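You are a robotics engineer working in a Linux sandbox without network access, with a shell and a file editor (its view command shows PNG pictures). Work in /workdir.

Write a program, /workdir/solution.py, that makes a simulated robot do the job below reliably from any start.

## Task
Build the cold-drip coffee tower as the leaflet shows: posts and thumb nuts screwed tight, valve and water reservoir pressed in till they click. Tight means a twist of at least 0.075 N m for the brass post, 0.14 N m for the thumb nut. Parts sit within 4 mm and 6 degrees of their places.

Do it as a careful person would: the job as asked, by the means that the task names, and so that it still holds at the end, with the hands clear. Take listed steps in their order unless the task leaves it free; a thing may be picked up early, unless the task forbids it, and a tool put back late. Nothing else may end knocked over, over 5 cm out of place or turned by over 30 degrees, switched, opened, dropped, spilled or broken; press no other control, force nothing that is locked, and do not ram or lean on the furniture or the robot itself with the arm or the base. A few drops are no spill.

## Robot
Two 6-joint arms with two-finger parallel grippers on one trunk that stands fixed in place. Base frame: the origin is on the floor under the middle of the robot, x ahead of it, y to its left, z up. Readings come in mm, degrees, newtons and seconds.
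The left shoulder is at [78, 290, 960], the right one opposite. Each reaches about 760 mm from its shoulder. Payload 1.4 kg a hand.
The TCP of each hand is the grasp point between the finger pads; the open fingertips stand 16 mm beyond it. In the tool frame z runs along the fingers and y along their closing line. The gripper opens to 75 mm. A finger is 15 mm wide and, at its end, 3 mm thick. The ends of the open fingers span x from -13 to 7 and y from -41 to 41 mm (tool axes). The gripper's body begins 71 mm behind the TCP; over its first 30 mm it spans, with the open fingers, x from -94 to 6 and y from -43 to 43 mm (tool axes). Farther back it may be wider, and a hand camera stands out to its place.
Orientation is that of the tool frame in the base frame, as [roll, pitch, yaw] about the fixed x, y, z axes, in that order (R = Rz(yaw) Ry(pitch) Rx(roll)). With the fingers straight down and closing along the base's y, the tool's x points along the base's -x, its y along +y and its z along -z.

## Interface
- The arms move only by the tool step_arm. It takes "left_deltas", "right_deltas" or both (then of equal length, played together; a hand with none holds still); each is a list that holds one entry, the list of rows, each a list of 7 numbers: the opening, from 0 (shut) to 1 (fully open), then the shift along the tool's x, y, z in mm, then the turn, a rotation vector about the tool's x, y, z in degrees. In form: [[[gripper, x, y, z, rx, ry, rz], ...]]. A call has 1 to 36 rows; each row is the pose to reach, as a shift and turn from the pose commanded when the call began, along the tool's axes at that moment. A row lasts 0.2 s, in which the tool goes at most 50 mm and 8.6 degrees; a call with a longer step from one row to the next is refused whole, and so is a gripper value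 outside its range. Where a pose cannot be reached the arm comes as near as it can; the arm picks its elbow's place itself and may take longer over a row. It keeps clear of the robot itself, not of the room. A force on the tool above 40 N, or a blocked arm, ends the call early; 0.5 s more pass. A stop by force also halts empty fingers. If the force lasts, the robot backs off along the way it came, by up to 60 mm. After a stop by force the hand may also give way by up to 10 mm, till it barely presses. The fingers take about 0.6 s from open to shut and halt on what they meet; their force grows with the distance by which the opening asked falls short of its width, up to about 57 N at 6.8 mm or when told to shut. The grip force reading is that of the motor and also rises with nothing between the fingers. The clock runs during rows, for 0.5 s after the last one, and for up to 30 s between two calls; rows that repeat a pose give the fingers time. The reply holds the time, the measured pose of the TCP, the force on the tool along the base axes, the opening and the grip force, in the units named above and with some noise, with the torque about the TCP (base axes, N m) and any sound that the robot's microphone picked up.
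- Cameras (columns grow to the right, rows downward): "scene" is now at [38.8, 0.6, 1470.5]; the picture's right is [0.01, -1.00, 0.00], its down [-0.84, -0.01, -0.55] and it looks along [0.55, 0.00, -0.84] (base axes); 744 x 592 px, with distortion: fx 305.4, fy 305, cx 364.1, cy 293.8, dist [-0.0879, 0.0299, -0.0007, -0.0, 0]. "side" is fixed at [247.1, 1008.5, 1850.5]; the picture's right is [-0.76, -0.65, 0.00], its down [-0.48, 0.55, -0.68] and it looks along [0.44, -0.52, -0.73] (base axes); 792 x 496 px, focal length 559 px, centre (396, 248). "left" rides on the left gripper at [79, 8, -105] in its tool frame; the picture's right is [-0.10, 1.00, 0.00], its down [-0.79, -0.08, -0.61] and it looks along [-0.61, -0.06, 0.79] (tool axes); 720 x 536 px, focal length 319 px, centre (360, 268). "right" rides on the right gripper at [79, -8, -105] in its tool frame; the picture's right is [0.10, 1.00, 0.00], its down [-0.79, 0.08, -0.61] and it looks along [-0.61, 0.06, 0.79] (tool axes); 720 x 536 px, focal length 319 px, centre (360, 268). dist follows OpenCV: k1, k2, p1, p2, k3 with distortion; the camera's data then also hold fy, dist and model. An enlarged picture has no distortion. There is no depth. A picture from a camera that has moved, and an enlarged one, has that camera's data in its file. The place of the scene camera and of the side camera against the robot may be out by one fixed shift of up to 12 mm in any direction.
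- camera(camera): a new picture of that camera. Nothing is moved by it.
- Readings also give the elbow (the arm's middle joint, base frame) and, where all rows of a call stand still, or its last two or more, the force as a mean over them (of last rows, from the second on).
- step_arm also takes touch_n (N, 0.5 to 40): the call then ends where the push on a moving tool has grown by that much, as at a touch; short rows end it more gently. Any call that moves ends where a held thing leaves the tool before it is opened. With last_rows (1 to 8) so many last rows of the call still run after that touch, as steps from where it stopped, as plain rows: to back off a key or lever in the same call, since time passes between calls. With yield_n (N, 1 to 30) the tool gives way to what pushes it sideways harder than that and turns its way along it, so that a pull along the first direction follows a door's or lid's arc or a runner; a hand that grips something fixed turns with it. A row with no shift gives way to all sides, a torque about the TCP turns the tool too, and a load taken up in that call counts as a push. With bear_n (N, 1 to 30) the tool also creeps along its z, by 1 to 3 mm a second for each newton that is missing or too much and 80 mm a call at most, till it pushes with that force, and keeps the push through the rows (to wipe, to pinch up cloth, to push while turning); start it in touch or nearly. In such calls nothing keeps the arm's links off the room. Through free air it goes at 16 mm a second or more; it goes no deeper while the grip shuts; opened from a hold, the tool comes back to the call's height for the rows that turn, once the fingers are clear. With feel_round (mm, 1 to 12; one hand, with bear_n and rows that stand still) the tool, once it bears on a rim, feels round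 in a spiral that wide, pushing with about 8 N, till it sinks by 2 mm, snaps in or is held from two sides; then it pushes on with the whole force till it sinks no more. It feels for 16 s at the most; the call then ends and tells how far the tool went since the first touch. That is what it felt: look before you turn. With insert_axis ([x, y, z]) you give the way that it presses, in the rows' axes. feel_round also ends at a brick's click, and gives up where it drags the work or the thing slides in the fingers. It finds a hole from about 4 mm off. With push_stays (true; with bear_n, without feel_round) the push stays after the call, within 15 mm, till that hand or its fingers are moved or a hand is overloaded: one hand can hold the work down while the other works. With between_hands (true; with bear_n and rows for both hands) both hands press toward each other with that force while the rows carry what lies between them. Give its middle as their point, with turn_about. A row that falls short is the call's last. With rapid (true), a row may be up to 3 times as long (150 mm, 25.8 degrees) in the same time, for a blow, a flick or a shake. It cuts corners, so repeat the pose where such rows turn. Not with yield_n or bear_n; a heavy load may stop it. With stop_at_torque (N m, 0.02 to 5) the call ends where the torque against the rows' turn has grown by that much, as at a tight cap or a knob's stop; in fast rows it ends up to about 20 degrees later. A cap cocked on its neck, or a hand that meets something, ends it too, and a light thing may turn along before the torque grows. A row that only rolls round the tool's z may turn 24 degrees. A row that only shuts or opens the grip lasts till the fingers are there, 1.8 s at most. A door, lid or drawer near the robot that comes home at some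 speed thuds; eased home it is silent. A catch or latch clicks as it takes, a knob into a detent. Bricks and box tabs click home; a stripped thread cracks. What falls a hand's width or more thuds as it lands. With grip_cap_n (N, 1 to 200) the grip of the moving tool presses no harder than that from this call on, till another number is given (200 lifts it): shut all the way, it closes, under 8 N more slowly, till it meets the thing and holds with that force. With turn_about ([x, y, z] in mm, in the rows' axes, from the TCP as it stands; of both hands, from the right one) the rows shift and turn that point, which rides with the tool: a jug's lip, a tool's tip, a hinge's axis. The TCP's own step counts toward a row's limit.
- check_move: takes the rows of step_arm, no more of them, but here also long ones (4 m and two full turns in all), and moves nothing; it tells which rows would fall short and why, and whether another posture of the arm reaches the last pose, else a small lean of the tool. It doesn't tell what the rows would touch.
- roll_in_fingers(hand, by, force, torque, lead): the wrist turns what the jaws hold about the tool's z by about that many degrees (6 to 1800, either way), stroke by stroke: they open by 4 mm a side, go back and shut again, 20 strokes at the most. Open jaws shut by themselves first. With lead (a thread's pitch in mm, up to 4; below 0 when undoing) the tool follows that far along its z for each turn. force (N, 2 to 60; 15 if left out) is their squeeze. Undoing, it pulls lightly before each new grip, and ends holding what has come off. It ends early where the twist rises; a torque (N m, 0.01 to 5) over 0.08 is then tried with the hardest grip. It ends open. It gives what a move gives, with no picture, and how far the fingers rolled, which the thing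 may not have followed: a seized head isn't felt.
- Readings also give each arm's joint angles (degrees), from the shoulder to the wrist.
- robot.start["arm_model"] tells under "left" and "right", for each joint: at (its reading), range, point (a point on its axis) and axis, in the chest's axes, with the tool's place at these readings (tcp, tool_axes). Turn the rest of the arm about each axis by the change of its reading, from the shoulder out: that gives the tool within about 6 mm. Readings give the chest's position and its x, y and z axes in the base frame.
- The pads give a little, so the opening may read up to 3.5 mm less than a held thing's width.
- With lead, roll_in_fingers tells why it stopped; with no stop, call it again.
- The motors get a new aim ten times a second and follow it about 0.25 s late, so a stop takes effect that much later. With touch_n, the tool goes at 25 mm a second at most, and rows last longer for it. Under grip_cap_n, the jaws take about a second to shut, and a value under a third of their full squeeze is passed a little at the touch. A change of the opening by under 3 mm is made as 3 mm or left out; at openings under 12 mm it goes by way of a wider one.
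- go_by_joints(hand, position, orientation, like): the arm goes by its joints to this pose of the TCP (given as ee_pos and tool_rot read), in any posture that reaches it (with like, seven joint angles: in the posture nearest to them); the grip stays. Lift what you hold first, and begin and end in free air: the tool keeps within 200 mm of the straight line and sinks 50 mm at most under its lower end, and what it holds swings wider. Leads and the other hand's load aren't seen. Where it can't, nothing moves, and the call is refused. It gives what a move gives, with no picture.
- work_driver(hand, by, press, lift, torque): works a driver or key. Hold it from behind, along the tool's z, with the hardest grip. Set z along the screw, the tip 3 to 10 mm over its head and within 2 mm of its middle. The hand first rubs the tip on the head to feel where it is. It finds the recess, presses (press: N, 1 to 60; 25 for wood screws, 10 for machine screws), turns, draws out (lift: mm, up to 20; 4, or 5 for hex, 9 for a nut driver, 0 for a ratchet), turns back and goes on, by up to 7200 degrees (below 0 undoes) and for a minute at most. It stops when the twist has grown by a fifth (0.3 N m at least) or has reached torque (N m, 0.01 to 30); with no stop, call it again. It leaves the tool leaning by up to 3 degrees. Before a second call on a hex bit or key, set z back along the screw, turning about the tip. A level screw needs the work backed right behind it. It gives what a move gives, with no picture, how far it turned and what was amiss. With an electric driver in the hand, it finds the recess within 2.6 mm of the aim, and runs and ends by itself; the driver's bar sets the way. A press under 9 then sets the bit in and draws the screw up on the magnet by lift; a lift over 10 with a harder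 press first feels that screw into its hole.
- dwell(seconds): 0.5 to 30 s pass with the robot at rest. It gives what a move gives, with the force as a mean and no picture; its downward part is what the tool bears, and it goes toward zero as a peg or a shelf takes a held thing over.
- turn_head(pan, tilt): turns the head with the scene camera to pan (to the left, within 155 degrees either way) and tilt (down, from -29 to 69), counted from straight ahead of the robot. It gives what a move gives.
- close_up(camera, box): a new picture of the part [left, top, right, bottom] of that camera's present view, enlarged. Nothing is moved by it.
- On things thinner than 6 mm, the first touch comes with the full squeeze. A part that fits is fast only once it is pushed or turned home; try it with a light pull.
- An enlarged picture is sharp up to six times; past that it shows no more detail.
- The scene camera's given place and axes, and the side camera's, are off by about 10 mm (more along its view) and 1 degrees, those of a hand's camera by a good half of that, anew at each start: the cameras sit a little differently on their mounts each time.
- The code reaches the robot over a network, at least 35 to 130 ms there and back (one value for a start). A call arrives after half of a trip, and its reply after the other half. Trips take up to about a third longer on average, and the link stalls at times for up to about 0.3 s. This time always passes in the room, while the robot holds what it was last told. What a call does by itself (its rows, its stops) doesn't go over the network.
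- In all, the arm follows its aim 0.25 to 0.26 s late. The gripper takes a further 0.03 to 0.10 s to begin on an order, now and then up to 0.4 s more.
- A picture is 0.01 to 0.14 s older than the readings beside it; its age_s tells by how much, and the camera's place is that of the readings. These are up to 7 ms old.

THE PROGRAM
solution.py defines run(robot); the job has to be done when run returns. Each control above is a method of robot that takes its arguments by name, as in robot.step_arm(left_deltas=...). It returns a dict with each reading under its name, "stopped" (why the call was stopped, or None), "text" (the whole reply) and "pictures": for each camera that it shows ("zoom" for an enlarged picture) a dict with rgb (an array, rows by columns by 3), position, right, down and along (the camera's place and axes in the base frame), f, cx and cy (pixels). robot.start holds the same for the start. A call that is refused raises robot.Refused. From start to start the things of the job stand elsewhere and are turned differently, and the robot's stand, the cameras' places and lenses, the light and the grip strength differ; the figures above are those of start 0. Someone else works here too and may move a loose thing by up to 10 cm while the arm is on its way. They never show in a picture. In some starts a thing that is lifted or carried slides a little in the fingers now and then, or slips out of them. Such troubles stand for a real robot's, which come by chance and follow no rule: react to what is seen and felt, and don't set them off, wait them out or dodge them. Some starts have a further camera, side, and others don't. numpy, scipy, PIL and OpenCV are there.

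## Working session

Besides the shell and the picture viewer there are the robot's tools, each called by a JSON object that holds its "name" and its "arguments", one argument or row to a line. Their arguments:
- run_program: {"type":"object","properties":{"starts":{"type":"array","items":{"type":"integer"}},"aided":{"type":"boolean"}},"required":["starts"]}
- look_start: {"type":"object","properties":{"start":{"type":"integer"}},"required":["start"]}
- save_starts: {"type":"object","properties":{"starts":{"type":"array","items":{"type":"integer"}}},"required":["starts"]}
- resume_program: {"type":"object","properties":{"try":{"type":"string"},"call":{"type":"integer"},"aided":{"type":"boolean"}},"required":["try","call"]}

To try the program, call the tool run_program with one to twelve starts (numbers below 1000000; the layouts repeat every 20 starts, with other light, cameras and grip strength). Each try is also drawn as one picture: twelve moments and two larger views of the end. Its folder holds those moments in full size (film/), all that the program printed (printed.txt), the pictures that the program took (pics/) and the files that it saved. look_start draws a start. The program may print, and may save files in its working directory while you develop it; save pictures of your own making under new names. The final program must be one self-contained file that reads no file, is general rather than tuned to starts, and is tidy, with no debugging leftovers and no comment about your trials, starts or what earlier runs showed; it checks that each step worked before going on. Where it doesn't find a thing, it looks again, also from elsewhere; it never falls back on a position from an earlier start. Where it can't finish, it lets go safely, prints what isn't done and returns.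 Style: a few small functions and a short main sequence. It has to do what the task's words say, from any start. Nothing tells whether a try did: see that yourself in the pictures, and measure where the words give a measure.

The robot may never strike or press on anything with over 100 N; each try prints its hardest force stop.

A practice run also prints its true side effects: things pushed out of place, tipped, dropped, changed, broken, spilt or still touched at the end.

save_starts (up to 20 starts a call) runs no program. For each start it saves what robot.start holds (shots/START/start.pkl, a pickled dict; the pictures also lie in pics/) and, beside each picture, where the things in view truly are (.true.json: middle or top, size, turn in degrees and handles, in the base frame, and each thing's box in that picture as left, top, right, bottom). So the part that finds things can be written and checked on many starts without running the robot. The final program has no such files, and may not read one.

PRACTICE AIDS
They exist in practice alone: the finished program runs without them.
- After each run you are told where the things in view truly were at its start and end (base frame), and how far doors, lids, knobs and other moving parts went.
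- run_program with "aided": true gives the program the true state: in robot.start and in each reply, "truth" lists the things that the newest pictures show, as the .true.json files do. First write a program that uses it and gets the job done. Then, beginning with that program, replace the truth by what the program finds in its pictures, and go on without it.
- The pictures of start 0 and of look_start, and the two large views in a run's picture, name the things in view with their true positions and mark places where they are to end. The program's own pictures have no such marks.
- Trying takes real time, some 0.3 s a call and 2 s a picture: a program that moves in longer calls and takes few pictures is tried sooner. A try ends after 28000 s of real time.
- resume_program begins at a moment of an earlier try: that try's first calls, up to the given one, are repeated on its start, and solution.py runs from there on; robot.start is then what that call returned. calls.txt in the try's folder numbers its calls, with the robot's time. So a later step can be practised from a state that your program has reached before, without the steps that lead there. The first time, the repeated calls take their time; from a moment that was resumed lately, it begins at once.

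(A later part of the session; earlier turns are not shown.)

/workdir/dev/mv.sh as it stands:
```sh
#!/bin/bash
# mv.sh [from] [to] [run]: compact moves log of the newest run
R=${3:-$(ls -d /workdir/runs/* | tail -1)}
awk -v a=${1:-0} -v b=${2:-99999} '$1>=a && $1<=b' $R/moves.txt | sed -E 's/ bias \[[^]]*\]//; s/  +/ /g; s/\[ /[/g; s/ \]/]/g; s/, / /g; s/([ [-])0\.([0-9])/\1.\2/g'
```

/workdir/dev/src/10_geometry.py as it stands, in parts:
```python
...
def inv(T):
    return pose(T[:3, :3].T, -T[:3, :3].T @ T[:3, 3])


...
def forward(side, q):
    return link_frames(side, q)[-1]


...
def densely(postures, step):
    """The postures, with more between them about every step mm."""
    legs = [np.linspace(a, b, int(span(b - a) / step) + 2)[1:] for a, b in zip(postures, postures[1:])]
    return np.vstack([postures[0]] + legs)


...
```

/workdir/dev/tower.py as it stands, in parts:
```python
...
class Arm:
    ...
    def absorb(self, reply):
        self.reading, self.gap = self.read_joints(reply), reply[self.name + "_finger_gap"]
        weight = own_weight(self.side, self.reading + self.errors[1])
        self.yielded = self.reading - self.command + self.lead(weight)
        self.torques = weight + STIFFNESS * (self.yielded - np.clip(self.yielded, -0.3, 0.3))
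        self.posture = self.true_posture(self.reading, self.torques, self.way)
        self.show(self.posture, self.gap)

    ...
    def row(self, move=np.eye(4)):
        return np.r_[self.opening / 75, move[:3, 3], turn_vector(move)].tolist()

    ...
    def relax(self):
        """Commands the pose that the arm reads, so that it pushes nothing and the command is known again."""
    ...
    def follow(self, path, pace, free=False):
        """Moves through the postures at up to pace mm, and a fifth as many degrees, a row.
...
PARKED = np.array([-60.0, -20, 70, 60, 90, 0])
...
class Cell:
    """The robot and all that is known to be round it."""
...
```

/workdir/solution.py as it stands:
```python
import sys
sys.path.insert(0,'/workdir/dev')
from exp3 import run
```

```bash
cd /workdir/dev; cat ../runs/028_start41/printed.txt | head -1 | cut -c200-900; ./mv.sh 687 830 ../runs/028_start41 | cut -c1-230 | grep -v "^7[0-2][0-9] [0-9]" | head -150
```

```text
9 w210 post [-75   0 872] | step1@146 w539 post [-75  -1 872] post [ 74   0 872] | step2@241 w804 flask [  0   0 797] | step3@282 w867 wide shelf [  0  -1 856] | step4@378 w1025 chamber [  0   1 879] | step5@430 w1099 filter [  0  -1 885] | step6@476 w1181 spreader [ -1   1 915] | step7@517 w1248 narrow shelf [  0   0 971] | step8@583 w1366 nut [-74   0 989] | step9@687 w2038 [782] STOPPED stopped in row 7 (right hand): the held thing left the tool; the commanded pose is now the measured one
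687 ## STEP 9 nut
688 1269.4 l 13 p [202.3 553.3 1287.7] lag [1.09 .52 -1.84 1.25 1.04 .17] ---+-- gap 35.6 .1 F [.6 -.3 -1.2] [.0 -.01 -.01]
689 1272.6 r 9 p [520. -346.5 1045.2] lag [.03 -.33 -.83 .16 .59 .63] ---+++ gap .0 38.1 F [.6 .7 -.2] [-.03 -.03 .04]
690 1275.2 r 10 p [207.1 -547.5 1288.3] lag [-.81 -.64 -.08 .24 -.48 .2] ---+++ gap .0 38.8 F [.6 -.1 -.6] [-.01 .02 .02]
696 LOOK .78 ['scene'] | base 447,0.83 [.45 -.27 -.01] [-.03 -.1 .09] | block 330,0.87 [-.08 .28 -0.] [0. 0. -.02] | nut 87,0.64 [-.1 .27 -0.] [-0. -0. -0.] | valve 194,0.87 [-.02 .29 -0.] [0. 0. -.01] | reservoir 310,0.79 [-.06 .
696 ## PLAN nut .1s [('right' 2 21.8 19 45)]
697 1280.3 r 12 p [420.4 -291.9 825.6] lag [.2 .53 .52 -.54 -.48 -.42] +++--- gap 52.4 .1 F [-.1 .1 1.0] [-.01 .04 -.04]
699 LOOK .74 ['right' 'scene'] right [.13 -.76 1.36] .25 | base 113,0.69 [.14 -.01 -.01] [-0. -0. .11] | nut 88,0.64 [-.95 .35 -.02] [-0. -0. 0.]
711 LOOK .75 ['right' 'scene' 'left'] left [-.12 .36 .61] .34 right [-2.02 .52 .51] .21 | base 50,0.84 [0. .07 -0.] [-.03 -.01 -.27] | nut 151,0.75 [-1.36 -1.46 .13] [.96 .36 -.98]
716 LOOK .75 ['right' 'scene' 'left'] left [-.06 -.16 .01] .08 right [.16 -.07 -.97] .10 | base 84,0.80 [.03 -.03 0.] [-.03 -0. -0.] | nut 135,0.77 [-.08 -.18 -.04] [-.2 .05 .21]
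718 ## nut aside 1.4 height 14.2 turned .6
722 LOOK .71 ['right' 'scene' 'left'] left [.01 -.29 -.15] .03 right [1.05 -.22 -.18] .24 | base 128,0.74 [-.3 0. 0.] [0. .03 .34] | nut 134,0.73 [.58 -.22 -.58] [.2 .09 -.2]
722 ## nut aside 1.5 height 5.7 turned .2
728 LOOK .71 ['right' 'scene' 'left'] left [.08 .37 -.13] .05 right [.45 .9 -.31] .27 | base 106,0.73 [-.12 .08 -0.] [-.04 .02 -.11] | nut 135,0.65 [.35 -.2 -.44] [-.24 1.06 .28]
728 ## nut aside .9 height 5.6 turned 1.1
730 1322.7 r 9 p [495.1 -58.8 1043.4] lag [.23 -.73 -.68 .35 .33 .39] +--+++ gap 30.0 .1 F [-.8 .1 -1.6] [.03 -.03 .01]
733 LOOK .71 ['right' 'scene' 'left'] left [-.42 .66 .19] .08 right [-1.44 -.09 .1] .17 | base 47,0.80 [.06 -.01 -.01] [-.07 0. -.08] | nut 291,0.63 [.3 -1.16 -.7] [.26 .4 0.]
733 ## nut aside 1.5 height 5.2 turned .5
734 1327.5 l 13 p [205.6 553.2 1289.5] lag [-.11 .15 -1.02 .68 .44 .58] ---+++ gap 74.5 .0 F [.7 -.9 -2.3] [.05 -.03 .01]
735 1331.0 r 13 p [208.3 -549.7 1286.3] lag [-.68 -.37 -.44 .63 -.72 -.49] ---+-- gap 30.0 .1 F [1.2 -.3 .4] [-.02 -.05 -.01]
736 1333.3 l 1 p [204.4 552.8 1290.4] lag [.09 .08 -.63 .35 .44 .48] ---+++ gap .0 41.4 F [.1 -.01 -1.63] [.01 .01 .01]
737 1337.5 l 10 p [510.6 368.9 1071.3] lag [.34 .98 .39 -.85 -.67 -.23] +++--- gap .0 42.0 F [.1 -.3 .8] [-.01 .01 .04]
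738 1340.0 l 9 p [501.1 111. 805.6] lag [.26 1.02 -.81 -.62 .24 -.58] ++--+- gap .0 41.6 F [-1.3 1.5 .8] [.03 .01 .0]
740 LOOK .74 ['left' 'scene'] left [-.91 -1.05 -1.] .22 | base 901,0.79 [.06 -.14 .01] [.06 .02 .16]
741 1342.9 l 6 p [494.7 110.2 775.1] lag [.13 .77 -.02 -.35 -.5 -.37] +++--- gap .0 41.0 F [.5 .2 .7] [.03 .01 .01]
742 1344.4 l 4 p [501.5 108.5 776.2] lag [.17 .84 -.83 .19 -.31 -.22] ++---- gap .0 41.4 F [-.8 .4 .4] [-.02 .0 .0]
743 1346.2 l 6 p [503. 107.7 774.8] lag [.1 4.15 2.24 8.87 3.66 -.16] ++---- gap .0 41.1 F [.3 .6 11.7] [-.07 .0 .0]
744 1347.1 r 1 p [207.6 -547.8 1287.4] lag [-.78 .03 -.59 .68 -.82 -.49] ---+-- gap 36.1 .0 F [.29 -.85 .98] [.02 -.01 -.01]
745 1350.6 r 13 p [484.1 -82.7 1022.1] lag [.23 .95 .26 -.75 -.29 -.57] +++--- gap 36.1 .0 F [-.1 -.6 -.6] [-.02 .03 -.01]
748 LOOK .68 ['right' 'scene' 'left'] left [-.38 -.87 -.52] .21 right [1. -.54 .99] .31 | base 80,0.80 [-.12 -.1 -.01] [.02 -.02 .06] | nut 172,0.50 [-.17 -.02 0.] [-0. 0. -0.]
749 1354.0 r 7 p [519.5 -64. 998.1] lag [.3 .74 -.54 -.79 .39 .49] ++--++ gap 36.1 .0 F [-1.2 -1.0 -.7] [.03 .03 .07]
750 1355.4 r 4 p [519.8 -63.1 1000.3] lag [.2 -.76 -.32 -.98 .1 .15] +---++ gap 36.1 .2 F [.3 -.6 -1.2] [-.01 -.06 .02]
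751 1358.3 r 11 p [525.1 -68.3 998.9] lag [-.23 1.11 -.94 .52 -.64 -.56] -+-+-- gap 36.1 .0 F [-1.7 .0 -.3] [.02 -.01 .0]
754 LOOK .70 ['right' 'scene' 'left'] left [.35 -.18 -.33] .42 right [-1.05 -.34 -.36] .44 | base 80,0.78 [-.01 -.01 0.] [.02 -0. .17] | nut 176,0.54 [-.14 -.06 0.] [0. -0. -0.]
755 1362.7 r 11 p [520.9 -61.9 1002.2] lag [.34 -.85 .7 -.84 .55 .34] +-+-++ gap 36.1 .1 F [1.0 .8 -.3] [.02 .0 .01]
758 LOOK .70 ['right' 'scene' 'left'] left [-.1 .2 .37] .41 right [1.04 -.25 -.2] .78 | base 80,0.79 [.05 .14 -0.] [.01 -.01 -.17] | nut 123,0.64 [.05 .07 0.] [-0. -0. 0.]
759 1367.0 r 10 p [519.7 -56. 999.2] lag [.3 .58 .03 -.46 .76 -.18] ++-+++ gap 36.1 .1 F [-1.7 -2.1 -.7] [.04 -.01 .03]
762 LOOK .70 ['right' 'scene' 'left'] left [.24 -.56 .01] .04 right [.63 -1.17 -.19] .32 | base 59,0.77 [.07 -.08 0.] [.02 .01 .21] | nut 120,0.66 [-.08 .07 0.] [-0. 0. 0.]
763 1375.1 r 27 p [519.7 -63. 1001.1] lag [.31 -.68 .49 -.9 .83 .6] +-+-++ gap 20.7 41.7 F [.8 -.2 -.1] [-.1 .09 .04]
763 ## twist .13 126 21.8
764 1383.4 r 33 p [520. -62.9 1000.8] lag [.28 -.88 .86 -1.33 .73 .59] +-+-++ gap 21.0 52.3 F [-.2 -.9 2.1] [-.2 .05 .06]
764 ## twist .10 126 21.8
765 1391.5 r 33 p [520.1 -62.8 1000.5] lag [.24 -.87 .67 -1.02 .55 .39] +-+-++ gap 21.0 52.3 F [.7 .6 1.2] [-.06 .06 .01]
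765 ## twist .03 126 21.8
766 1399.4 r 33 p [519.4 -63. 1001.6] lag [.26 -.62 .58 -1.1 .64 .39] +-+-++ gap 20.7 41.2 F [.6 .5 .8] [-.06 .11 .02]
766 ## twist .05 126 21.8
767 1407.5 r 33 p [519.5 -63.1 1001.] lag [.3 -.7 .59 -1.1 .73 .3] +-+-++ gap 21.0 43.0 F [.7 .4 1.2] [-.06 .04 .03]
767 ## twist .08 126 21.8
768 1415.3 r 33 p [519.2 -63. 1001.3] lag [.31 -.71 .77 -1.41 .82 .4] +-+-++ gap 20.7 41.6 F [1.1 -.1 1.1] [-.05 .12 .05]
768 ## twist .11 126 21.8
769 1423.2 r 33 p [519.2 -63.1 1000.7] lag [.19 -.67 .51 -1.09 .43 .29] +-+-++ gap 21.0 47.1 F [1.1 1.2 1.6] [-.07 .09 .01]
769 ## twist -.03 126 21.8
770 1431.1 r 33 p [520. -62.8 1001.1] lag [.22 -.79 .66 -1.02 .52 .4] +-+-++ gap 20.7 41.2 F [.5 -.2 .4] [-.02 .01 .03]
770 ## twist .01 126 21.8
771 1439.0 r 33 p [519.7 -63. 1002.1] lag [.24 -.79 1.08 -1.71 .55 .39] +-+-++ gap 20.7 41.4 F [-1.1 .4 1.1] [-.01 .0 .04]
771 ## twist .03 126 21.8
772 1446.9 r 33 p [519.2 -63.6 1001.] lag [.36 -.68 .69 -1.4 .84 .49] +-+-++ gap 20.7 40.9 F [1.9 .3 .8] [-.05 .03 -.01]
772 ## twist .15 126 21.8
773 1454.8 r 33 p [520. -62.8 1000.3] lag [.29 -.89 .71 -1.09 .73 .39] +-+-++ gap 20.7 42.3 F [.6 -.1 1.4] [-.05 .08 .03]
773 ## twist .08 126 21.8
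774 1462.7 r 33 p [519.5 -63.1 1000.1] lag [.27 -.76 .49 -1. .64 .39] +-+-++ gap 20.7 47.6 F [.9 -.1 .9] [-.04 .07 .04]
774 ## twist .06 126 21.8
775 1470.6 r 33 p [519.4 -63.2 1001.7] lag [.27 -.6 .58 -1.11 .64 .39] +-+-++ gap 20.4 42.5 F [1.4 .5 1.5] [-.06 .06 .02]
775 ## twist .06 126 21.8
776 1478.5 r 33 p [519.2 -63.2 1001.3] lag [.18 -.62 .58 -1.2 .43 .49] +-+-++ gap 20.4 45.9 F [-.3 -.5 1.6] [-.01 .07 .07]
776 ## twist -.01 126 21.8
777 1486.3 r 33 p [519.4 -62.9 1002.] lag [.21 -.62 .67 -1.21 .52 .4] +-+-++ gap 20.4 41.4 F [1.4 .3 .8] [-.07 .08 .04]
777 ## twist .00 126 21.8
778 1494.2 r 33 p [519.7 -63. 1000.7] lag [.24 -.7 .44 -.83 .55 .39] +-+-++ gap 20.7 46.8 F [1.0 1.5 .5] [-.11 .04 -.03]
778 ## twist .02 126 21.8
779 1502.1 r 33 p [519.4 -63.4 1000.8] lag [.25 -.66 .52 -1.09 .54 .49] +-+-++ gap 20.7 41.6 F [-.3 .9 1.1] [-.14 .03 .02]
779 ## twist .04 126 21.8
780 1510.0 r 33 p [518. -61.7 1000.5] lag [.5 -.72 .67 -1.41 2.23 1.8] +-+-++ gap 21.0 43.2 F [2.6 -1.2 .8] [-.01 .15 .6]
780 ## twist .63 126 21.8
781 1517.9 r 33 p [520.3 -60.6 1001.2] lag [.55 -.98 .69 -.6 2.44 2.09] +-+-++ gap 20.7 45.9 F [2.3 -.2 .4] [.01 -.03 .51]
781 ## twist .73 126 21.8
783 ## TROUBLE the right arm was stopped: stopped in row 7 (right hand): the held thing left the tool; the commanded pose is now the measured one ['tighten' 'stroke' 'stroke' 'send' 'step' 'step']
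784 1525.1 r 15 p [209.2 -550.2 1286.1] lag [-.51 -.8 .33 .51 -.34 -.27] --++-- gap 17.1 .1 F [1.3 .3 -.3] [.01 -.01 -.01]
785 1526.9 l 6 p [524.8 92.2 810.6] lag [.44 2.27 -.29 5.89 2.92 -1.62] ++---- gap .0 41.6 F [-1.1 2.0 -4.2] [-.06 .01 -.01]
786 1531.7 l 15 p [505.4 291.2 1070.6] lag [4.38 10.25 -9.95 12.99 8.17 -2.72] ---+-+ gap .0 41.6 F [-.7 -.5 -1.0] [.05 -.04 .05]
787 1534.8 l 12 p [153.1 604.7 1218.3] lag [31.25 3.5 -25.82 19.3 36.66 -3.58] ---+-+ gap .0 42.3 F [-.4 -.9 -.6] [.0 .0 -.01]
793 LOOK .51 ['scene'] | base 445,0.31 [.57 .97 -0.] [.01 0. -.98] | block 330,0.88 [.02 -.18 -0.] [0. 0. .02] | valve 194,0.86 [-.02 -.15 0.] [0. 0. .01] | reservoir 310,0.79 [0. -.14 -0.] [0. 0. -0.] | cover 237,0.90 [-.16 -.13 
794 1554.8 l 6 p [151.8 606.3 1216.2] lag [31.87 3.62 -25.91 19.21 37.45 -3.51] ++-++- gap .0 41.8 F [.2 -.3 -1.0] [.04 -.02 -.01]
795 1556.6 l 1 p [151.9 606.3 1216.2] lag [31.87 3.62 -25.91 19.21 37.45 -3.51] ++-++- gap .0 41.8 F [-.46 .03 -.92] [.02 .01 .01]
796 1561.2 l 11 p [337. 520.7 1060.5] lag [10.56 -.72 -10.6 10.32 19.88 3.92] +++-+- gap .0 41.5 F [-.3 .2 .3] [-.02 .01 .0]
797 1564.5 l 13 p [541.8 105.6 877.9] lag [1.5 7.6 -1.51 8.72 4.07 -1.53] +++-++ gap .0 42.0 F [-7.3 6.4 4.8] [.07 .05 .0]
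799 LOOK .71 ['left' 'scene'] left [-1.22 2.47 -3.16] 1.03 | base 757,0.80 [2.06 -.11 .01] [.01 .03 -.98]
800 1568.9 l 13 p [570.1 99.6 872.7] lag [1.49 6.82 .34 12.55 3.19 -1.39] ++-++- gap .0 42.1 F [-1.2 2.8 1.6] [-.03 .01 -.07]
801 1576.0 l 32 p [573.1 98.3 869.1] lag [1.55 6.96 .42 14.38 2.88 -1.38] ++-++- gap .0 41.5 F [-1.6 4.0 4.0] [-.06 -.02 -.05]
802 1577.9 l 6 p [570.1 99.9 871.9] lag [1.07 7.18 1.41 14.31 3.41 -.92] ++-++- gap .0 41.4 F [-.4 3.4 3.3] [-.02 .0 -.03]
803 1578.9 r 1 p [207.3 -548.9 1286.7] lag [-.15 -.37 .07 .54 -.12 -.28] --++-- gap 36.1 .0 F [.49 -.5 .9] [-.02 .03 -.03]
804 1582.4 r 13 p [485.9 -77.4 1031.6] lag [.16 .61 .75 -.65 -.36 -.3] +++--- gap 36.1 .0 F [-.2 -.2 .2] [-.05 .03 .01]
807 LOOK .66 ['right' 'scene' 'left'] left [1.91 -2.14 1.08] .73 right [-1.46 -1.25 1.1] .43 | base 157,0.69 [2.04 .04 0.] [-0. .04 -1.02] | nut 164,0.31 [-.09 -.08 0.] [-0. 0. -0.]
810 LOOK .64 ['right' 'scene' 'left'] left [.92 1.31 -.08] .93 right [2.62 3.23 5.56] 2.03 | base 158,0.69 [2.07 .08 -.05] [.01 .07 -1.07] | nut 156,0.51 [-.73 -.88 -0.] [-0. 0. -0.]
811 1588.0 r 8 p [514.8 -63.2 998.7] lag [-.3 .62 .38 -1.01 -.47 .22] -++--+ gap 36.1 .1 F [-.3 .3 1.3] [-.02 .0 -.03]
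812 1589.4 r 4 p [517.7 -60.8 1001.1] lag [.31 .42 -.46 -.24 -.32 .13] ++---+ gap 36.1 .1 F [-.3 -.5 -.1] [-.01 .03 .0]
813 1592.2 r 11 p [521.4 -64.3 1001.] lag [-.2 1. -1.08 .82 -.66 -.7] -+-+-- gap 36.1 .0 F [-2.9 .2 -.7] [-.03 -.02 -.02]
816 LOOK .67 ['right' 'scene' 'left'] left [-.71 -1.79 .07] .95 right [-.75 -.37 -5.7] 1.96 | base 158,0.71 [.01 0. 0.] [0. .01 -.09] | nut 175,0.32 [-.03 .05 -0.] [0. 0. -0.]
819 LOOK .67 ['right' 'scene' 'left'] left [-3.93 -9.87 .41] .82 right [.1 -.04 .1] .07 | base 157,0.72 [-.02 .01 -.02] [0. .03 -.11] | nut 177,0.34 [-.1 .24 -0.] [-0. 0. 0.]
819 ## TROUBLE the nut is not where it was expected ['do_step' 'do_step' 'mount' 'screw' 'take_hold' 'sight']
820 1599.6 r 16 p [206.9 -546.5 1293.5] lag [-.6 -.69 .91 -.45 .08 .37] --+-++ gap 36.1 .1 F [.0 .9 -.2] [.0 -.01 .01]
821 1601.5 l 6 p [580.6 84.6 915.] lag [1.23 4.21 -1.98 8.19 1.5 -2.82] ++-++- gap .0 41.5 F [.9 2.4 -3.4] [-.11 -.07 -.03]
822 1604.8 l 12 p [518.7 474.8 1166.3] lag [8.68 6.57 -13.7 20.89 13.1 -11.71] ---+++ gap .0 41.6 F [.2 .1 -1.2] [.03 -.01 -.04]
823 1607.4 l 10 p [146.9 590.8 1219.] lag [31.21 3.6 -25.6 18.51 36.52 -2.67] ---+++ gap .0 41.0 F [1.0 .7 -.4] [.04 -.02 .04]
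829 LOOK .57 ['scene'] | block 330,0.89 [-.36 -.03 -0.] [-0. 0. -.01] | valve 194,0.87 [-.34 -.09 -0.] [0. 0. .02] | reservoir 310,0.79 [-.38 -.06 -0.] [0. 0. -0.] | cover 237,0.89 [-.42 -.17 -0.] [-0. 0. -0.] | base 478,0.43 [3.3
830 1611.0 l 6 p [151.6 593.2 1217.1] lag [31.4 3.65 -25.16 18.34 36.94 -2.61] ++-++- gap .0 41.7 F [.0 .4 -.7] [.04 .01 -.03]
```

```bash
cd /workdir/dev; head -1 ../runs/028_start53/printed.txt | cut -c200-900; grep "## twist\|STEP\|TROUBLE" ../runs/028_start53/moves.txt | awk '{if($3=="twist") printf "%s ", $4; else print "\n" $0}' | cut -c1-300; echo; for s in 41 54; do grep "## twist\|STEP" ../runs/028_start$s/moves.txt | awk '{if($3=="twist") {printf "%s ", $4; w=$5} else if ($4==1||$4==2||$4==9||$4==10) print " ["w"]"}' | cut -c1-300; done; ./mv.sh 745 828 ../runs/028_start53 | cut -c1-200 | grep -v "## twist" | head -75
```

```text
@49 w201 post [-75  -1 872] | step1@153 w548 post [-75   0 872] post [ 75   1 872] | step2@303 w931 base 0.74; flask [ -1   2 797] | step3@346 w1013 wide shelf [  0   0 856] | step4@446 w1176 Trying the chamber again: the chamber is not where it was expected.

49 ## STEP 0 post
0.04 0.02 0.07 0.13 -0.01 0.10 0.04 -0.11 0.14 0.00 0.05 0.03 0.17 -0.03 0.01 0.01 0.03 0.07 0.05 -0.00 0.03 0.14 0.07 0.11 
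153 ## STEP 1 post
0.07 0.17 0.01 0.04 0.08 0.04 0.09 0.08 0.07 0.12 0.07 0.13 0.11 0.08 -0.04 0.19 0.11 0.12 0.05 0.05 0.13 0.10 0.10 0.10 0.25 
303 ## STEP 2 flask

346 ## STEP 3 wide shelf

446 ## STEP 4 chamber

462 ## TROUBLE the chamber is not where it was expected ['do_step', 'mount', 'set_in', 'fetch', 'pick', 'sight']

514 ## STEP 5 filter

558 ## STEP 6 spreader

638 ## STEP 7 narrow shelf

704 ## STEP 8 nut
0.03 0.09 -0.07 0.07 -0.04 0.06 -0.02 0.09 -0.11 -0.04 0.02 0.03 -0.04 -0.09 -0.04 0.09 -0.05 -0.03 -0.01 0.01 -0.10 -0.19 -0.07 -0.10 0.01 -0.04 -0.14 0.01 -0.12 -0.19 
828 ## STEP 9 nut
-0.05 0.03 0.01 0.03 0.06 -0.04 0.09 0.01 0.05 0.11 -0.04 0.05 -0.09 0.10 -0.08 0.14 -0.00 0.03 -0.00 0.11 0.06 0.39 0.78 0.60 
933 ## STEP 10 valve

1012 ## STEP 11 reservoir

1068 ## STEP 12 cover

0.08 0.14 0.08 0.04 0.13 0.08 0.08 0.16 0.02 0.02 0.17 0.12 0.09 0.18 0.19 0.17  [144]
-0.02 -0.02 -0.04 -0.09 -0.01 0.02 0.12 -0.02 -0.01 0.06 0.03 0.08 0.04 0.15 0.30  [138]
-0.12 -0.07 0.04 -0.04 -0.05 0.03 -0.05 0.01 -0.05 -0.10 -0.06 -0.07 -0.04 -0.17 0.05 -0.08 0.57 0.41 0.37  [132]
0.13 0.10 0.03 0.05 0.08 0.11 -0.03 0.01 0.03 0.15 0.08 0.06 0.06 -0.01 0.00 0.02 0.04 0.63 0.73 0.33 0.46 0.40 0.26 0.28 0.49 0.54 0.37 0.40 0.35 0.31 0.29 0.41 0.30 0.33 0.27 0.43 0.34 0.57 0.21 0.34 0.45 0.48 0.63  [126]
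0.06 0.10 0.13 0.09 0.02 0.08 0.04 0.02 0.12 0.06 -0.03 0.12 0.09 0.00 -0.07 -0.06 -0.07 0.46 0.26 0.30 0.29  [84]
0.10 -0.04 0.10 0.19 -0.00 0.10 0.12 0.07 0.18 0.02 0.01 0.09 0.23 0.29 0.42  [114]
0.13 -0.11 0.13 0.12 0.00 0.06 0.03 -0.05 -0.08 0.06 0.06 0.14 0.03 -0.06 0.05 -0.09 0.14 0.06 0.02 -0.08 0.09 -0.01 0.14 -0.01 0.43 0.60 0.49  [90]
0.10 -0.03 -0.01 0.01 0.01 0.08 0.04 0.03 0.01 0.04 0.02 0.04 0.05 0.10 0.06 0.10 0.06 0.00 0.09 0.01 0.03 0.51 0.34 0.34  [102]
745 1228.9 r 5 p [666. -12.4 998.1] lag [-.28 -1.62 .61 -.84 .28 .68] --+--+ gap 20.8 29.0 F [2.5 1.2 -.5] [-.24 -.08 -.04]
745 ## nut aside .6 height 6.3 turned .2
746 1230.7 r 6 p [666.4 -12.5 997.7] lag [-.33 -1.49 1.45 -1.65 -.1 .6] --+--+ gap 20.8 28.7 F [1.8 .4 1.7] [-.22 -.02 -.03]
749 LOOK .74 ['right' 'scene' 'left'] left [-1.05 .81 1.21] .48 right [.11 .9 0.] .18 | base 37,0.85 [.7 -.31 0.] [0. .02 .22] | nut 121,0.75 [.31 -.11 -.28] [.05 -.05 -.14]
749 ## nut aside .3 height 5.8 turned .3
750 1232.8 r 2 p [666.1 -11.7 997.8] lag [-.41 .33 .99 3.67 .17 .78] --+--+ gap 20.8 29.3 F [.9 1.7 2.0] [-.22 -.08 -.04]
751 1235.0 r 8 p [664.6 -7.9 997.] lag [.27 2.04 .21 4.18 .45 .95] ++-+++ gap 20.8 29.5 F [-2.3 -1.3 3.0] [-.04 .07 .02]
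752 1236.0 r 2 p [664.9 -8.2 997.1] lag [.24 .42 .03 -.27 .18 .46] ++-+++ gap 20.8 28.1 F [-2.9 -1.6 -1.0] [.03 -.06 .01]
755 LOOK .74 ['right' 'scene' 'left'] left [.45 .19 -.03] .06 right [1.32 -.5 .62] .14 | base 25,0.91 [.06 -.04 0.] [-.02 -0. .02] | nut 116,0.78 [.39 -.17 -.74] [-.13 .23 .37]
755 ## nut aside .1 height 5.7 turned .1
756 1238.4 r 1 p [666.3 -8.6 998.] lag [.24 .46 -.03 -.16 .18 .46] ++-+++ gap 29.0 .0 F [-1.88 -1.46 -.38] [.0 -.01 -.01]
757 1240.8 r 9 p [628.9 -12.4 1031.3] lag [.25 -1.22 .91 .2 .37 .32] +-++++ gap 29.0 .0 F [2.2 .8 -.2] [.0 -.03 .06]
760 LOOK .77 ['right' 'scene' 'left'] left [-.15 .2 .22] .02 right [-.97 -.54 -.39] .10 | base 0,0.00 [.1 -.08 0.] [-.02 -.01 -0.] | nut 242,0.74 [.07 .27 -.37] [.24 .94 .01]
760 ## nut aside .3 height 5.7 turned 1.0
761 1245.3 l 13 p [207.3 539.1 1288.9] lag [-1.6 .24 -.44 1.25 -.35 .16] --++++ gap 74.6 .1 F [.7 .1 .5] [-.01 .02 -.03]
762 1248.1 r 10 p [542.3 -448.9 1196.6] lag [-.32 -.99 .42 -.23 -.42 .01] --++-- gap 29.0 .1 F [.1 1.2 -1.1] [.03 -.03 -.05]
763 1250.5 r 9 p [203.4 -559.4 1284.2] lag [.45 .29 -.88 .95 .19 -0.] --++-- gap 29.0 .0 F [-.1 .1 -1.4] [-.03 -.04 .01]
764 1252.5 r 1 p [204.2 -559. 1284.1] lag [.59 .29 -.88 .94 .62 .29] --++-- gap .0 38.9 F [.94 -.14 .12] [-.03 -.01 .0]
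765 1256.0 r 10 p [514.8 -339.6 1036.7] lag [.53 .63 .66 -.32 .44 .79] +++-++ gap .0 38.6 F [-.7 -.7 .6] [.0 .01 .03]
766 1258.7 r 10 p [603.3 -158.1 802.3] lag [-.26 .5 -.15 -.69 -.07 -.4] -+---- gap .0 38.4 F [-1.1 -.7 .6] [.0 .01 .03]
768 LOOK .73 ['right' 'scene'] right [-.3 -.62 -.18] .13 | base 851,0.75 [-.03 -.15 .01] [-.02 .04 .16]
769 1261.4 r 6 p [605.5 -159.5 780.8] lag [-.14 .74 .53 -.56 -.02 -.2] -++--- gap .0 38.5 F [.2 1.7 .4] [-.02 .03 -.03]
770 1263.0 r 5 p [605.1 -159.5 775.3] lag [-.13 .83 .48 -.49 -.04 -.26] -++--- gap .0 38.4 F [.4 .6 .6] [-.01 .04 .01]
771 1264.8 r 6 p [605.1 -161.3 774.5] lag [.03 4.99 3.34 11.66 -1.58 .06] -++--- gap .0 38.5 F [-.6 -.6 11.9] [-.02 -.13 .01]
772 1265.8 l 1 p [206. 539.3 1287.9] lag [-1.43 .24 -.46 1.03 -.53 -.04] --++++ gap 35.6 .1 F [.58 .49 .7] [.05 -.04 -.03]
773 1269.4 l 10 p [535.3 471. 1232.9] lag [-.18 .09 .89 -.76 -.17 -.2] +++-+- gap 35.6 .1 F [.3 .2 -.2] [-.01 -.01 -.02]
774 1272.2 l 11 p [626.5 17.7 994.3] lag [-.5 .51 -.96 .96 -.58 0.] -+-+-- gap 35.6 .0 F [-2.6 1.8 -.2] [-.02 -.02 .03]
776 LOOK .64 ['left' 'scene'] left [1.09 -1.19 .15] .51 | base 22,0.97 [-.47 .03 -.01] [.01 -.09 -.22] | nut 155,0.68 [-.06 .02 -0.] [0. -0. -0.]
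777 1275.5 l 10 p [667.8 -2.3 998.7] lag [.34 .76 -.43 .18 -.18 .29] ++-+-+ gap 35.6 .1 F [-1.7 .6 .7] [.02 -.02 .0]
778 1276.9 l 4 p [667.1 -4.7 999.1] lag [.29 .69 .87 -1.33 .06 .32] +++-++ gap 35.6 .0 F [-.5 .2 1.3] [.0 .0 .0]
779 1279.5 l 10 p [666.1 -11.9 997.3] lag [.28 1.02 -1.21 1.09 .73 .07] ++-+++ gap 35.6 .0 F [-1.6 2.4 .5] [-.04 -.01 -.02]
781 LOOK .72 ['left' 'scene'] left [.45 1.72 -.61] .39 | base 0,0.00 [-.27 -.01 -0.] [.01 -.01 .08] | nut 87,0.58 [-.04 .06 -0.] [-0. -0. 0.]
782 1283.0 l 10 p [668.1 2.5 993.9] lag [-.17 -.83 .29 -.52 -.19 .18] --+--+ gap 35.6 .0 F [2.0 -.3 .1] [.01 .02 -.01]
784 LOOK .64 ['left' 'scene'] left [.49 -1.66 .91] .36 | base 22,0.95 [.27 .01 -0.] [.02 -.05 -.1] | nut 77,0.72 [.08 .09 -0.] [-0. -0. 0.]
785 1286.4 l 9 p [672.3 2. 996.1] lag [-.2 .58 -.39 .32 -.43 .01] -+-+-+ gap 35.6 .0 F [-3.0 .3 .5] [-.01 .01 .02]
787 LOOK .63 ['left' 'scene'] left [.75 .42 .27] .49 | base 22,0.90 [.01 .02 -0.] [-.02 -.05 -.01] | nut 134,0.77 [-.03 -.02 -0.] [0. 0. -0.]
788 1293.3 l 24 p [665.3 -3.8 997.] lag [-.31 -.65 .53 -1.17 -.57 .19] --+--+ gap 20.8 39.0 F [-2.1 1.5 1.1] [.15 .09 .03]
789 1300.1 l 29 p [665.5 -3.7 998.9] lag [-.33 -.58 .51 -.88 -.76 -.12] --+--+ gap 20.5 38.8 F [-2.4 2.1 .3] [-.01 .09 .06]
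790 1307.1 l 29 p [666.3 -3.7 999.1] lag [-.2 -.75 .62 -.57 -.37 -.41] --+--- gap 20.5 37.7 F [-1.4 .7 .4] [-.07 .16 .06]
791 1314.2 l 29 p [666.1 -2.9 998.7] lag [-.28 -.65 .53 -.77 -.78 -.11] --+--- gap 20.5 38.5 F [-.7 -.1 -.7] [.04 .04 .02]
792 1321.2 l 29 p [666. -1.8 996.6] lag [-.16 -.62 .44 -1.16 -.58 .09] --+--- gap 20.8 39.0 F [-3.8 2.7 .3] [.06 .08 .02]
793 1328.2 l 29 p [665.5 -1.4 998.9] lag [-.22 -.35 .21 -.87 -.87 -.01] --+--- gap 20.5 30.4 F [-3.5 1.3 .3] [-.03 .05 .03]
794 1335.2 l 29 p [665.6 -1.3 998.2] lag [-.15 -.49 .01 -.28 -.66 .09] --+--- gap 20.5 29.9 F [-2.0 .0 -.4] [.01 .02 .03]
795 1342.3 l 29 p [665.8 -1.2 997.1] lag [-.25 -.57 .23 -.77 -.96 .29] --+--- gap 20.5 30.3 F [-1.2 1.3 -1.0] [.02 -.02 .04]
796 1349.3 l 29 p [666.3 -.7 999.] lag [-.02 -.47 .23 -.57 -.56 .08] --+--+ gap 20.5 30.6 F [-2.7 1.7 .4] [.02 .08 .04]
797 1356.3 l 29 p [666.3 -.3 997.] lag [-.06 -.55 .24 -.87 -.78 .09] --+--+ gap 19.8 33.2 F [-2.9 1.1 .1] [.07 .09 .07]
798 1363.3 l 29 p [666.9 -.1 997.9] lag [-.08 -.57 .39 -.88 -.98 .09] --+--+ gap 19.8 31.9 F [-3.4 .5 1.3] [.04 .09 .04]
799 1370.4 l 29 p [667.1 .5 998.2] lag [-.07 -.58 .28 -.58 -1.08 .39] --+--+ gap 16.8 1.2 F [-3.0 1.6 -.2] [.01 .05 .02]
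800 1377.7 l 29 p [666.3 -.3 992.5] lag [-.07 -.84 .33 -1.36 -.78 .19] --+--+ gap 16.8 .4 F [.4 .1 -.8] [.0 -.02 .06]
801 1384.5 l 29 p [667.5 1.5 991.7] lag [.09 -.95 .4 -1.37 -.87 .19] --+--+ gap 16.8 .2 F [-2.4 .8 -1.3] [.08 -.04 .09]
802 1391.3 l 29 p [667.1 .5 993.2] lag [-.01 -.85 .43 -1.36 -.87 .39] --+--+ gap 17.2 .9 F [-.9 .5 -.9] [.01 .01 .03]
803 1398.2 l 29 p [667.1 .7 992.2] lag [-.1 -.88 .49 -1.58 -1.27 .29] --+--+ gap 17.2 .0 F [.3 .5 -.6] [.03 .04 .06]
804 1405.0 l 29 p [667.3 .6 993.2] lag [.01 -.94 .35 -.96 -.87 .19] --+--+ gap 17.2 .5 F [1.4 .3 .0] [.0 .03 .02]
805 1412.2 l 29 p [667.9 .8 994.4] lag [.02 -.94 .51 -.97 -.98 .19] --+--+ gap 16.5 .2 F [.2 .3 .3] [-.02 .04 .04]
806 1419.0 l 29 p [666.4 -.1 993.7] lag [-.08 -.74 .34 -1.36 -.88 .19] --+--+ gap 16.8 .4 F [.3 .5 -.5] [-.01 .04 .05]
807 1425.8 l 29 p [666.5 .3 993.7] lag [-.08 -.76 .22 -1.07 -.98 .29] --+--+ gap 16.8 .4 F [-.4 .1 -.7] [-.02 .03 .06]
808 1432.7 l 29 p [667.5 .5 993.8] lag [.06 -.94 .42 -.97 -.76 .08] --+--+ gap 16.8 .5 F [.5 .2 -1.2] [-.01 .02 .0]
809 1439.6 l 29 p [668.9 1.6 992.7] lag [.2 -1.08 .82 -1.58 -.67 .19] --+--+ gap 17.2 1.0 F [-.1 .6 .4] [.03 .04 .0]
810 1446.4 l 29 p [666.9 .2 995.4] lag [-0. -.82 .14 -.36 -.77 .19] --+--+ gap 16.8 .1 F [-.8 .4 .0] [.01 -.01 .03]
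811 1453.4 l 29 p [667.2 1.1 991.6] lag [.07 -.95 .33 -1.27 -.76 .28] --+--+ gap 16.8 .1 F [.1 -.1 .2] [.03 .0 .03]
812 1460.3 l 29 p [668.3 .3 994.6] lag [-.03 -1.03 .71 -1.07 -1.07 .29] --+--+ gap 17.2 .4 F [1.5 .1 .2] [.03 .02 .01]
813 1467.1 l 29 p [666.8 .5 993.8] lag [-.02 -.78 .31 -1.18 -.87 .29] --+--+ gap 17.2 .6 F [-.5 1.2 .3] [.01 .01 .04]
814 1473.9 l 29 p [664.6 -5.5 997.3] lag [-.28 -.68 .41 -.78 .12 .19] --+--+ gap .0 38.4 F [-1.0 -.1 .4] [-.02 -.01 .0]
815 1480.8 l 29 p [666.4 -1.4 992.4] lag [-.15 -.94 .52 -1.47 -.78 .19] --+--+ gap .0 38.4 F [-1.5 .6 -.5] [.0 .02 -.03]
816 1487.6 l 29 p [666.3 -2.9 996.2] lag [-.12 -.85 .5 -.77 -.27 .19] --+--+ gap .0 38.8 F [1.8 -.4 -.4] [.05 -.01 .02]
817 1494.8 l 29 p [666.6 -3.2 996.3] lag [-.09 -.95 .59 -.67 -.08 .09] --+--+ gap .0 39.2 F [.9 -1.2 .2] [.01 .01 .0]
818 1495.8 l 1 p [666.6 -3.2 996.4] lag [-.11 -.96 .58 -.58 -.17 .09] --+--+ gap 36.0 .1 F [1.25 -.95 -.16] [-.01 .01 .01]
819 1497.2 l 4 p [665.3 -4.3 993.1] lag [.34 -.81 .37 .05 -.11 -.01] +-++-+ gap 36.0 .2 F [1.4 -1.1 -1.3] [-.01 .01 .0]
820 1498.6 l 4 p [664.7 -6.5 995.8] lag [.14 -.79 .34 -.68 .46 .09] +-+-++ gap 36.0 .1 F [1.4 -.7 .2] [.01 -.01 .0]
821 1501.0 l 9 p [625.4 12. 995.7] lag [.33 -1. .79 -.95 .78 .08] +-+-++ gap 36.0 .0 F [1.1 -1.2 -.4] [.04 .02 -.02]
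822 1502.6 r 5 p [605.4 -161.3 774.7] lag [-.2 .62 .38 -.19 -.11 .07] -++--- gap .0 38.3 F [-.1 .0 1.1] [-.03 .02 .0]
823 1504.6 r 7 p [602.9 -162.3 799.4] lag [-.11 -1.32 -.2 .24 .09 -.23] ---+-- gap .0 38.6 F [.1 -.3 .1] [.0 .0 .01]
825 LOOK .33 ['left' 'scene'] left [-3.87 4.05 1.79] .76 | base 20,0.10 [1.66 1.14 0.] [-.05 .02 .61] | nut 170,0.18 [-.07 .02 5.61] [0. -0. 0.]
827 LOOK .66 ['left' 'scene'] left [3.91 -4.58 -.62] .56 | base 23,0.67 [12.61 2.59 .03] [-.04 -.12 -7.23] | nut 128,0.72 [-.41 .21 -2.57] [-.01 .02 0.]
827 ## nut aside .5 height .4 turned .0
```

```bash
cd /workdir/dev
cat > exp5.py <<'E'
from lab import *
@guarded
def run(robot):
    cell=Cell(robot);a=cell.arms[0]
    for arm in cell.arms:
        raised = arm.posture + (PARKED - arm.posture) * (0.08, 0.35, 0.35, 0.35, 0.35, 0.35)
        arm.follow(densely([arm.posture, raised, PARKED], 40), 60, free=True)
    a=cell.arms[1]
    q0=np.array([-30.,0,80,20,90,0]);a.follow(densely([a.posture,q0],40),60)
    def raw(Q,arm=a):
        o=inv(forward(arm.side,arm.command));rows=[]
        for q in Q:
            arm.command=q;rows.append(arm.row(o@forward(arm.side,q)))
        return robot.step_arm(**{arm.name+'_deltas':[rows]},rapid=True)
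    J=lambda r,arm=a:np.delete(r[arm.name+'_joint angles'],2)
    for j,v,n in [(4,20,3),(4,-20,3),(4,-10,5),(4,10,5),(5,20,3),(5,-20,3),(3,15,3),(3,-15,3),(0,-6,4),(0,6,4),(0,-3,6),(0,3,6),(1,-5,4),(1,5,4),(2,-5,4),(2,5,4)]:
        c=a.command.copy();e=np.eye(6)[j]
        r=raw([c+e*v*(k+1) for k in range(n)]);t0=r['time_s'];out=[(0,(a.command-J(r))[j])]
        for k in range(4):
            r=robot.close_up(camera='right',box=[0,0,120,90])
            if 'right_joint angles' in r: out.append((r['time_s']-t0,(a.command-J(r))[j]))
            else: break
        r=robot.dwell(seconds=0.5);out.append((r['time_s']-t0,(a.command-J(r))[j]))
        print(j,v,' '.join('%.2f:%.2f'%o for o in out))
    # does go_by_joints of one arm reset the other's command?
    b=cell.arms[0]
    r=robot.dwell(seconds=0.5);print('left lag',b.command-J(r,b))
    a.absorb(r);a.relax();r=raw([b.command],b);print('after relax of right',b.command-J(r,b))
    c=b.command.copy();raw([c+3,c+6],b);r=raw([c+3,c,c,c],b);print('moved',b.command-J(r,b))
E
sed -i 's/exp3/exp5/' ../solution.py; cat ../solution.py; cat src/10_geometry.py | sed -n 95,180p
```

```text
import sys
sys.path.insert(0,'/workdir/dev')
from exp5 import run
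def bearing(v):
    return np.degrees(np.arctan2(v[1], v[0]))


def wrap(angle, period=360):
    return (angle + period / 2) % period - period / 2


# ---------------------------------------------------------------- arm kinematics

JOINT_LOW = np.array([-148, -88, 2, -88, 2, -118.0])
JOINT_HIGH = np.array([173, 118, 175, 88, 178, 118.0])
JOINT_LEVERS = np.array([10, 10, 8, 5, 4, 2.5])  # about the most mm that the hand moves for a degree
UPPER_ARM, FOREARM, WRIST_LINK = 264.0, np.array([245.0, 0, 60.0]), 74.0
WRIST_IN_TOOL = np.array([-44.0, 0, -166.3])
FLANGE = pose(rot("y", 90)) @ shift(-WRIST_IN_TOOL)
CAMERA_IN_TOOL = np.array([79.5, 0, -104.8])


def arm_root(side):
    return np.array([60.0, 300.0 * side, 960.0])


def link_frames(side, q):
    """Frames of the six links and of the tool; side is 1 for left, -1 for right."""
    steps = [("z", -side * q[0], arm_root(side)), ("y", q[1], (20, 0, 0)),
             ("y", q[2] - 90, (0, 0, UPPER_ARM)), ("y", q[3], FOREARM),
             ("z", side * (q[4] - 90), (WRIST_LINK, 0, 0)), ("x", -side * q[5], (0, 0, 0))]
    links = [pose(rot(axis, angle), offset) for axis, angle, offset in steps] + [FLANGE]
    return list(itertools.accumulate(links, np.matmul))


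def forward(side, q):
    return link_frames(side, q)[-1]


def joint_axes(side, frames):
    signed = zip(frames, (2, 1, 1, 1, 2, 0), (-side, 1, 1, 1, side, -side))
    return np.array([sign * F[:3, k] for F, k, sign in signed])


def jacobian(side, q, point=None):
    """Shift of a point on the tool (mm) and its turn (radians), per radian of each joint."""
    frames = link_frames(side, q)
    axes = joint_axes(side, frames)
    point = frames[-1][:3, 3] if point is None else point
    return np.vstack([np.cross(axes, point - np.array(frames)[:6, :3, 3]).T, axes.T])


def inverse(side, T):
    """Joint angles for a tool pose, or None when it is out of reach."""
    wrist = apply(T, WRIST_IN_TOOL) - arm_root(side)
    L = rot("z", -bearing(wrist)) @ T[:3, :3] @ FLANGE[:3, :3].T
    pitch, yaw = np.arctan2(-L[2, 0], L[0, 0]), np.arcsin(np.clip(L[1, 0], -1, 1))
    r = length(wrist[:2]) - 20 - WRIST_LINK * np.cos(pitch)
    z = wrist[2] + WRIST_LINK * np.sin(pitch)
    a, b, d = UPPER_ARM, length(FOREARM), np.hypot(r, z)
    if not a - b < d < a + b:
        return None
    shoulder = np.arctan2(r, z) - np.arccos((a * a + d * d - b * b) / (2 * a * d))
    elbow = np.arccos((d * d - a * a - b * b) / (2 * a * b)) + np.arctan2(FOREARM[2], FOREARM[0])
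    q = [0, shoulder, elbow, pitch - shoulder - elbow, side * yaw, side * np.arctan2(L[1, 2], L[1, 1])]
    return np.degrees(q) + [-side * bearing(wrist), 0, 0, 90, 90, 0]


def joint_margin(q):
    """How far a posture is from the joint limits and from the stretched arm."""
    return -99.0 if q is None else min((q - JOINT_LOW).min(), (JOINT_HIGH - q).min(), (q[2] - 22) / 2)


def span(change):
    """About how many mm the hand moves for a change of posture."""
    return length(change * JOINT_LEVERS)


def densely(postures, step):
    """The postures, with more between them about every step mm."""
    legs = [np.linspace(a, b, int(span(b - a) / step) + 2)[1:] for a, b in zip(postures, postures[1:])]
    return np.vstack([postures[0]] + legs)


def tool_pose(p, heading, dip, roll=0):
    """The tool at p, pointing toward a heading and dip degrees below the horizontal."""
    return pose(rot("z", heading) @ rot("y", 90 + dip) @ rot("z", roll), p)
```

{"name": "run_program", "arguments": {
  "starts": [53],
  "aided": true
}}

```text
start 53: the program ran to its end; ended at 55 s after 56 calls; force stops 0; side effects: none; picture: runs/029_start53/film.png
truly, at the start (base frame, mm): drip tower base middle [662.0, -70.0, 755.0], turned -94.0 degrees; wide-holed shelf middle [549.0, -66.0, 746.0], turned -94.0 degrees; narrow-holed shelf middle [436.0, -28.0, 746.0], turned 83.0 degrees; coffee flask middle [494.0, 214.0, 777.0], turned 16.0 degrees; amber brewing chamber middle [542.0, 93.0, 773.0], turned -98.0 degrees; steel filter middle [441.0, -201.0, 759.0], turned 112.0 degrees; drip spreader middle [450.0, 109.0, 749.0], turned 80.0 degrees; reservoir cover middle [589.0, 177.0, 754.0], turned -71.0 degrees; brass post middle [604.0, -310.0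, 876.0], turned -89.0 degrees; thumb nut middle [529.0, -301.0, 776.0], turned -89.0 degrees; brass post middle [605.0, -375.0, 876.0], turned -89.0 degrees; thumb nut middle [530.0, -366.0, 776.0], turned -89.0 degrees; drip valve middle [366.0, -211.0, 756.0], turned -77.0 degrees; water reservoir middle [593.0, -220.0, 792.0], turned -89.0 degrees; menu stand middle [468.0, 520.0, 1006.0], turned -102.0 degrees; parts block middle [569.0, -290.0, 757.0], turned -89.0 degrees
truly, at the end (base frame, mm): drip tower base middle [662.0, -70.0, 755.0], turned -94.0 degrees; wide-holed shelf middle [549.0, -66.0, 746.0], turned -94.0 degrees; narrow-holed shelf middle [436.0, -28.0, 746.0], turned 83.0 degrees; coffee flask middle [494.0, 214.0, 777.0], turned 16.0 degrees; amber brewing chamber middle [542.0, 93.0, 773.0], turned -98.0 degrees; steel filter middle [441.0, -201.0, 759.0], turned 112.0 degrees; drip spreader middle [450.0, 109.0, 749.0], turned 80.0 degrees; reservoir cover middle [589.0, 177.0, 754.0], turned -71.0 degrees; brass post middle [604.0, -310.0, 876.0], turned -89.0 degrees; thumb nut middle [529.0, -301.0, 776.0], turned -89.0 degrees; brass post middle [605.0, -375.0, 876.0], turned -89.0 degrees; thumb nut middle [530.0, -366.0, 776.0], turned -89.0 degrees; drip valve middle [366.0, -211.0, 756.0], turned -77.0 degrees; water reservoir middle [593.0, -220.0, 792.0], turned -89.0 degrees; menu stand middle [468.0, 520.0, 1006.0], turned -102.0 degrees
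4 20 0.00:1.55 1.10:1.25
4 -20 0.00:-0.05 1.10:0.15
4 -10 0.00:-0.15 1.20:-0.05
4 10 0.00:0.35 1.10:0.45
5 20 0.00:0.53 1.20:0.43
5 -20 0.00:-0.47 1.20:-0.27
3 15 0.00:0.98 1.20:0.98
3 -15 0.00:-0.32 1.10:-0.32
0 -6 0.00:-0.61 1.20:-0.61
0 6 0.00:-0.11 1.20:-0.31
0 -3 0.00:-0.21 1.20:-0.21
0 3 0.00:0.29 1.20:0.29
1 -5 0.00:-0.43 1.20:-0.43
1 5 0.00:0.77 1.10:0.77
2 -5 0.00:-1.53 1.20:-0.93
2 5 0.00:-1.03 1.20:-1.13
left lag [ 0.21 -0.38 -0.56 -0.38  0.85 -0.15]
after relax of right [ 0.21 -0.38 -0.56 -0.38  0.85 -0.15]
moved [-0.99 -0.68  1.14 -1.18 -0.95 -0.55]
```

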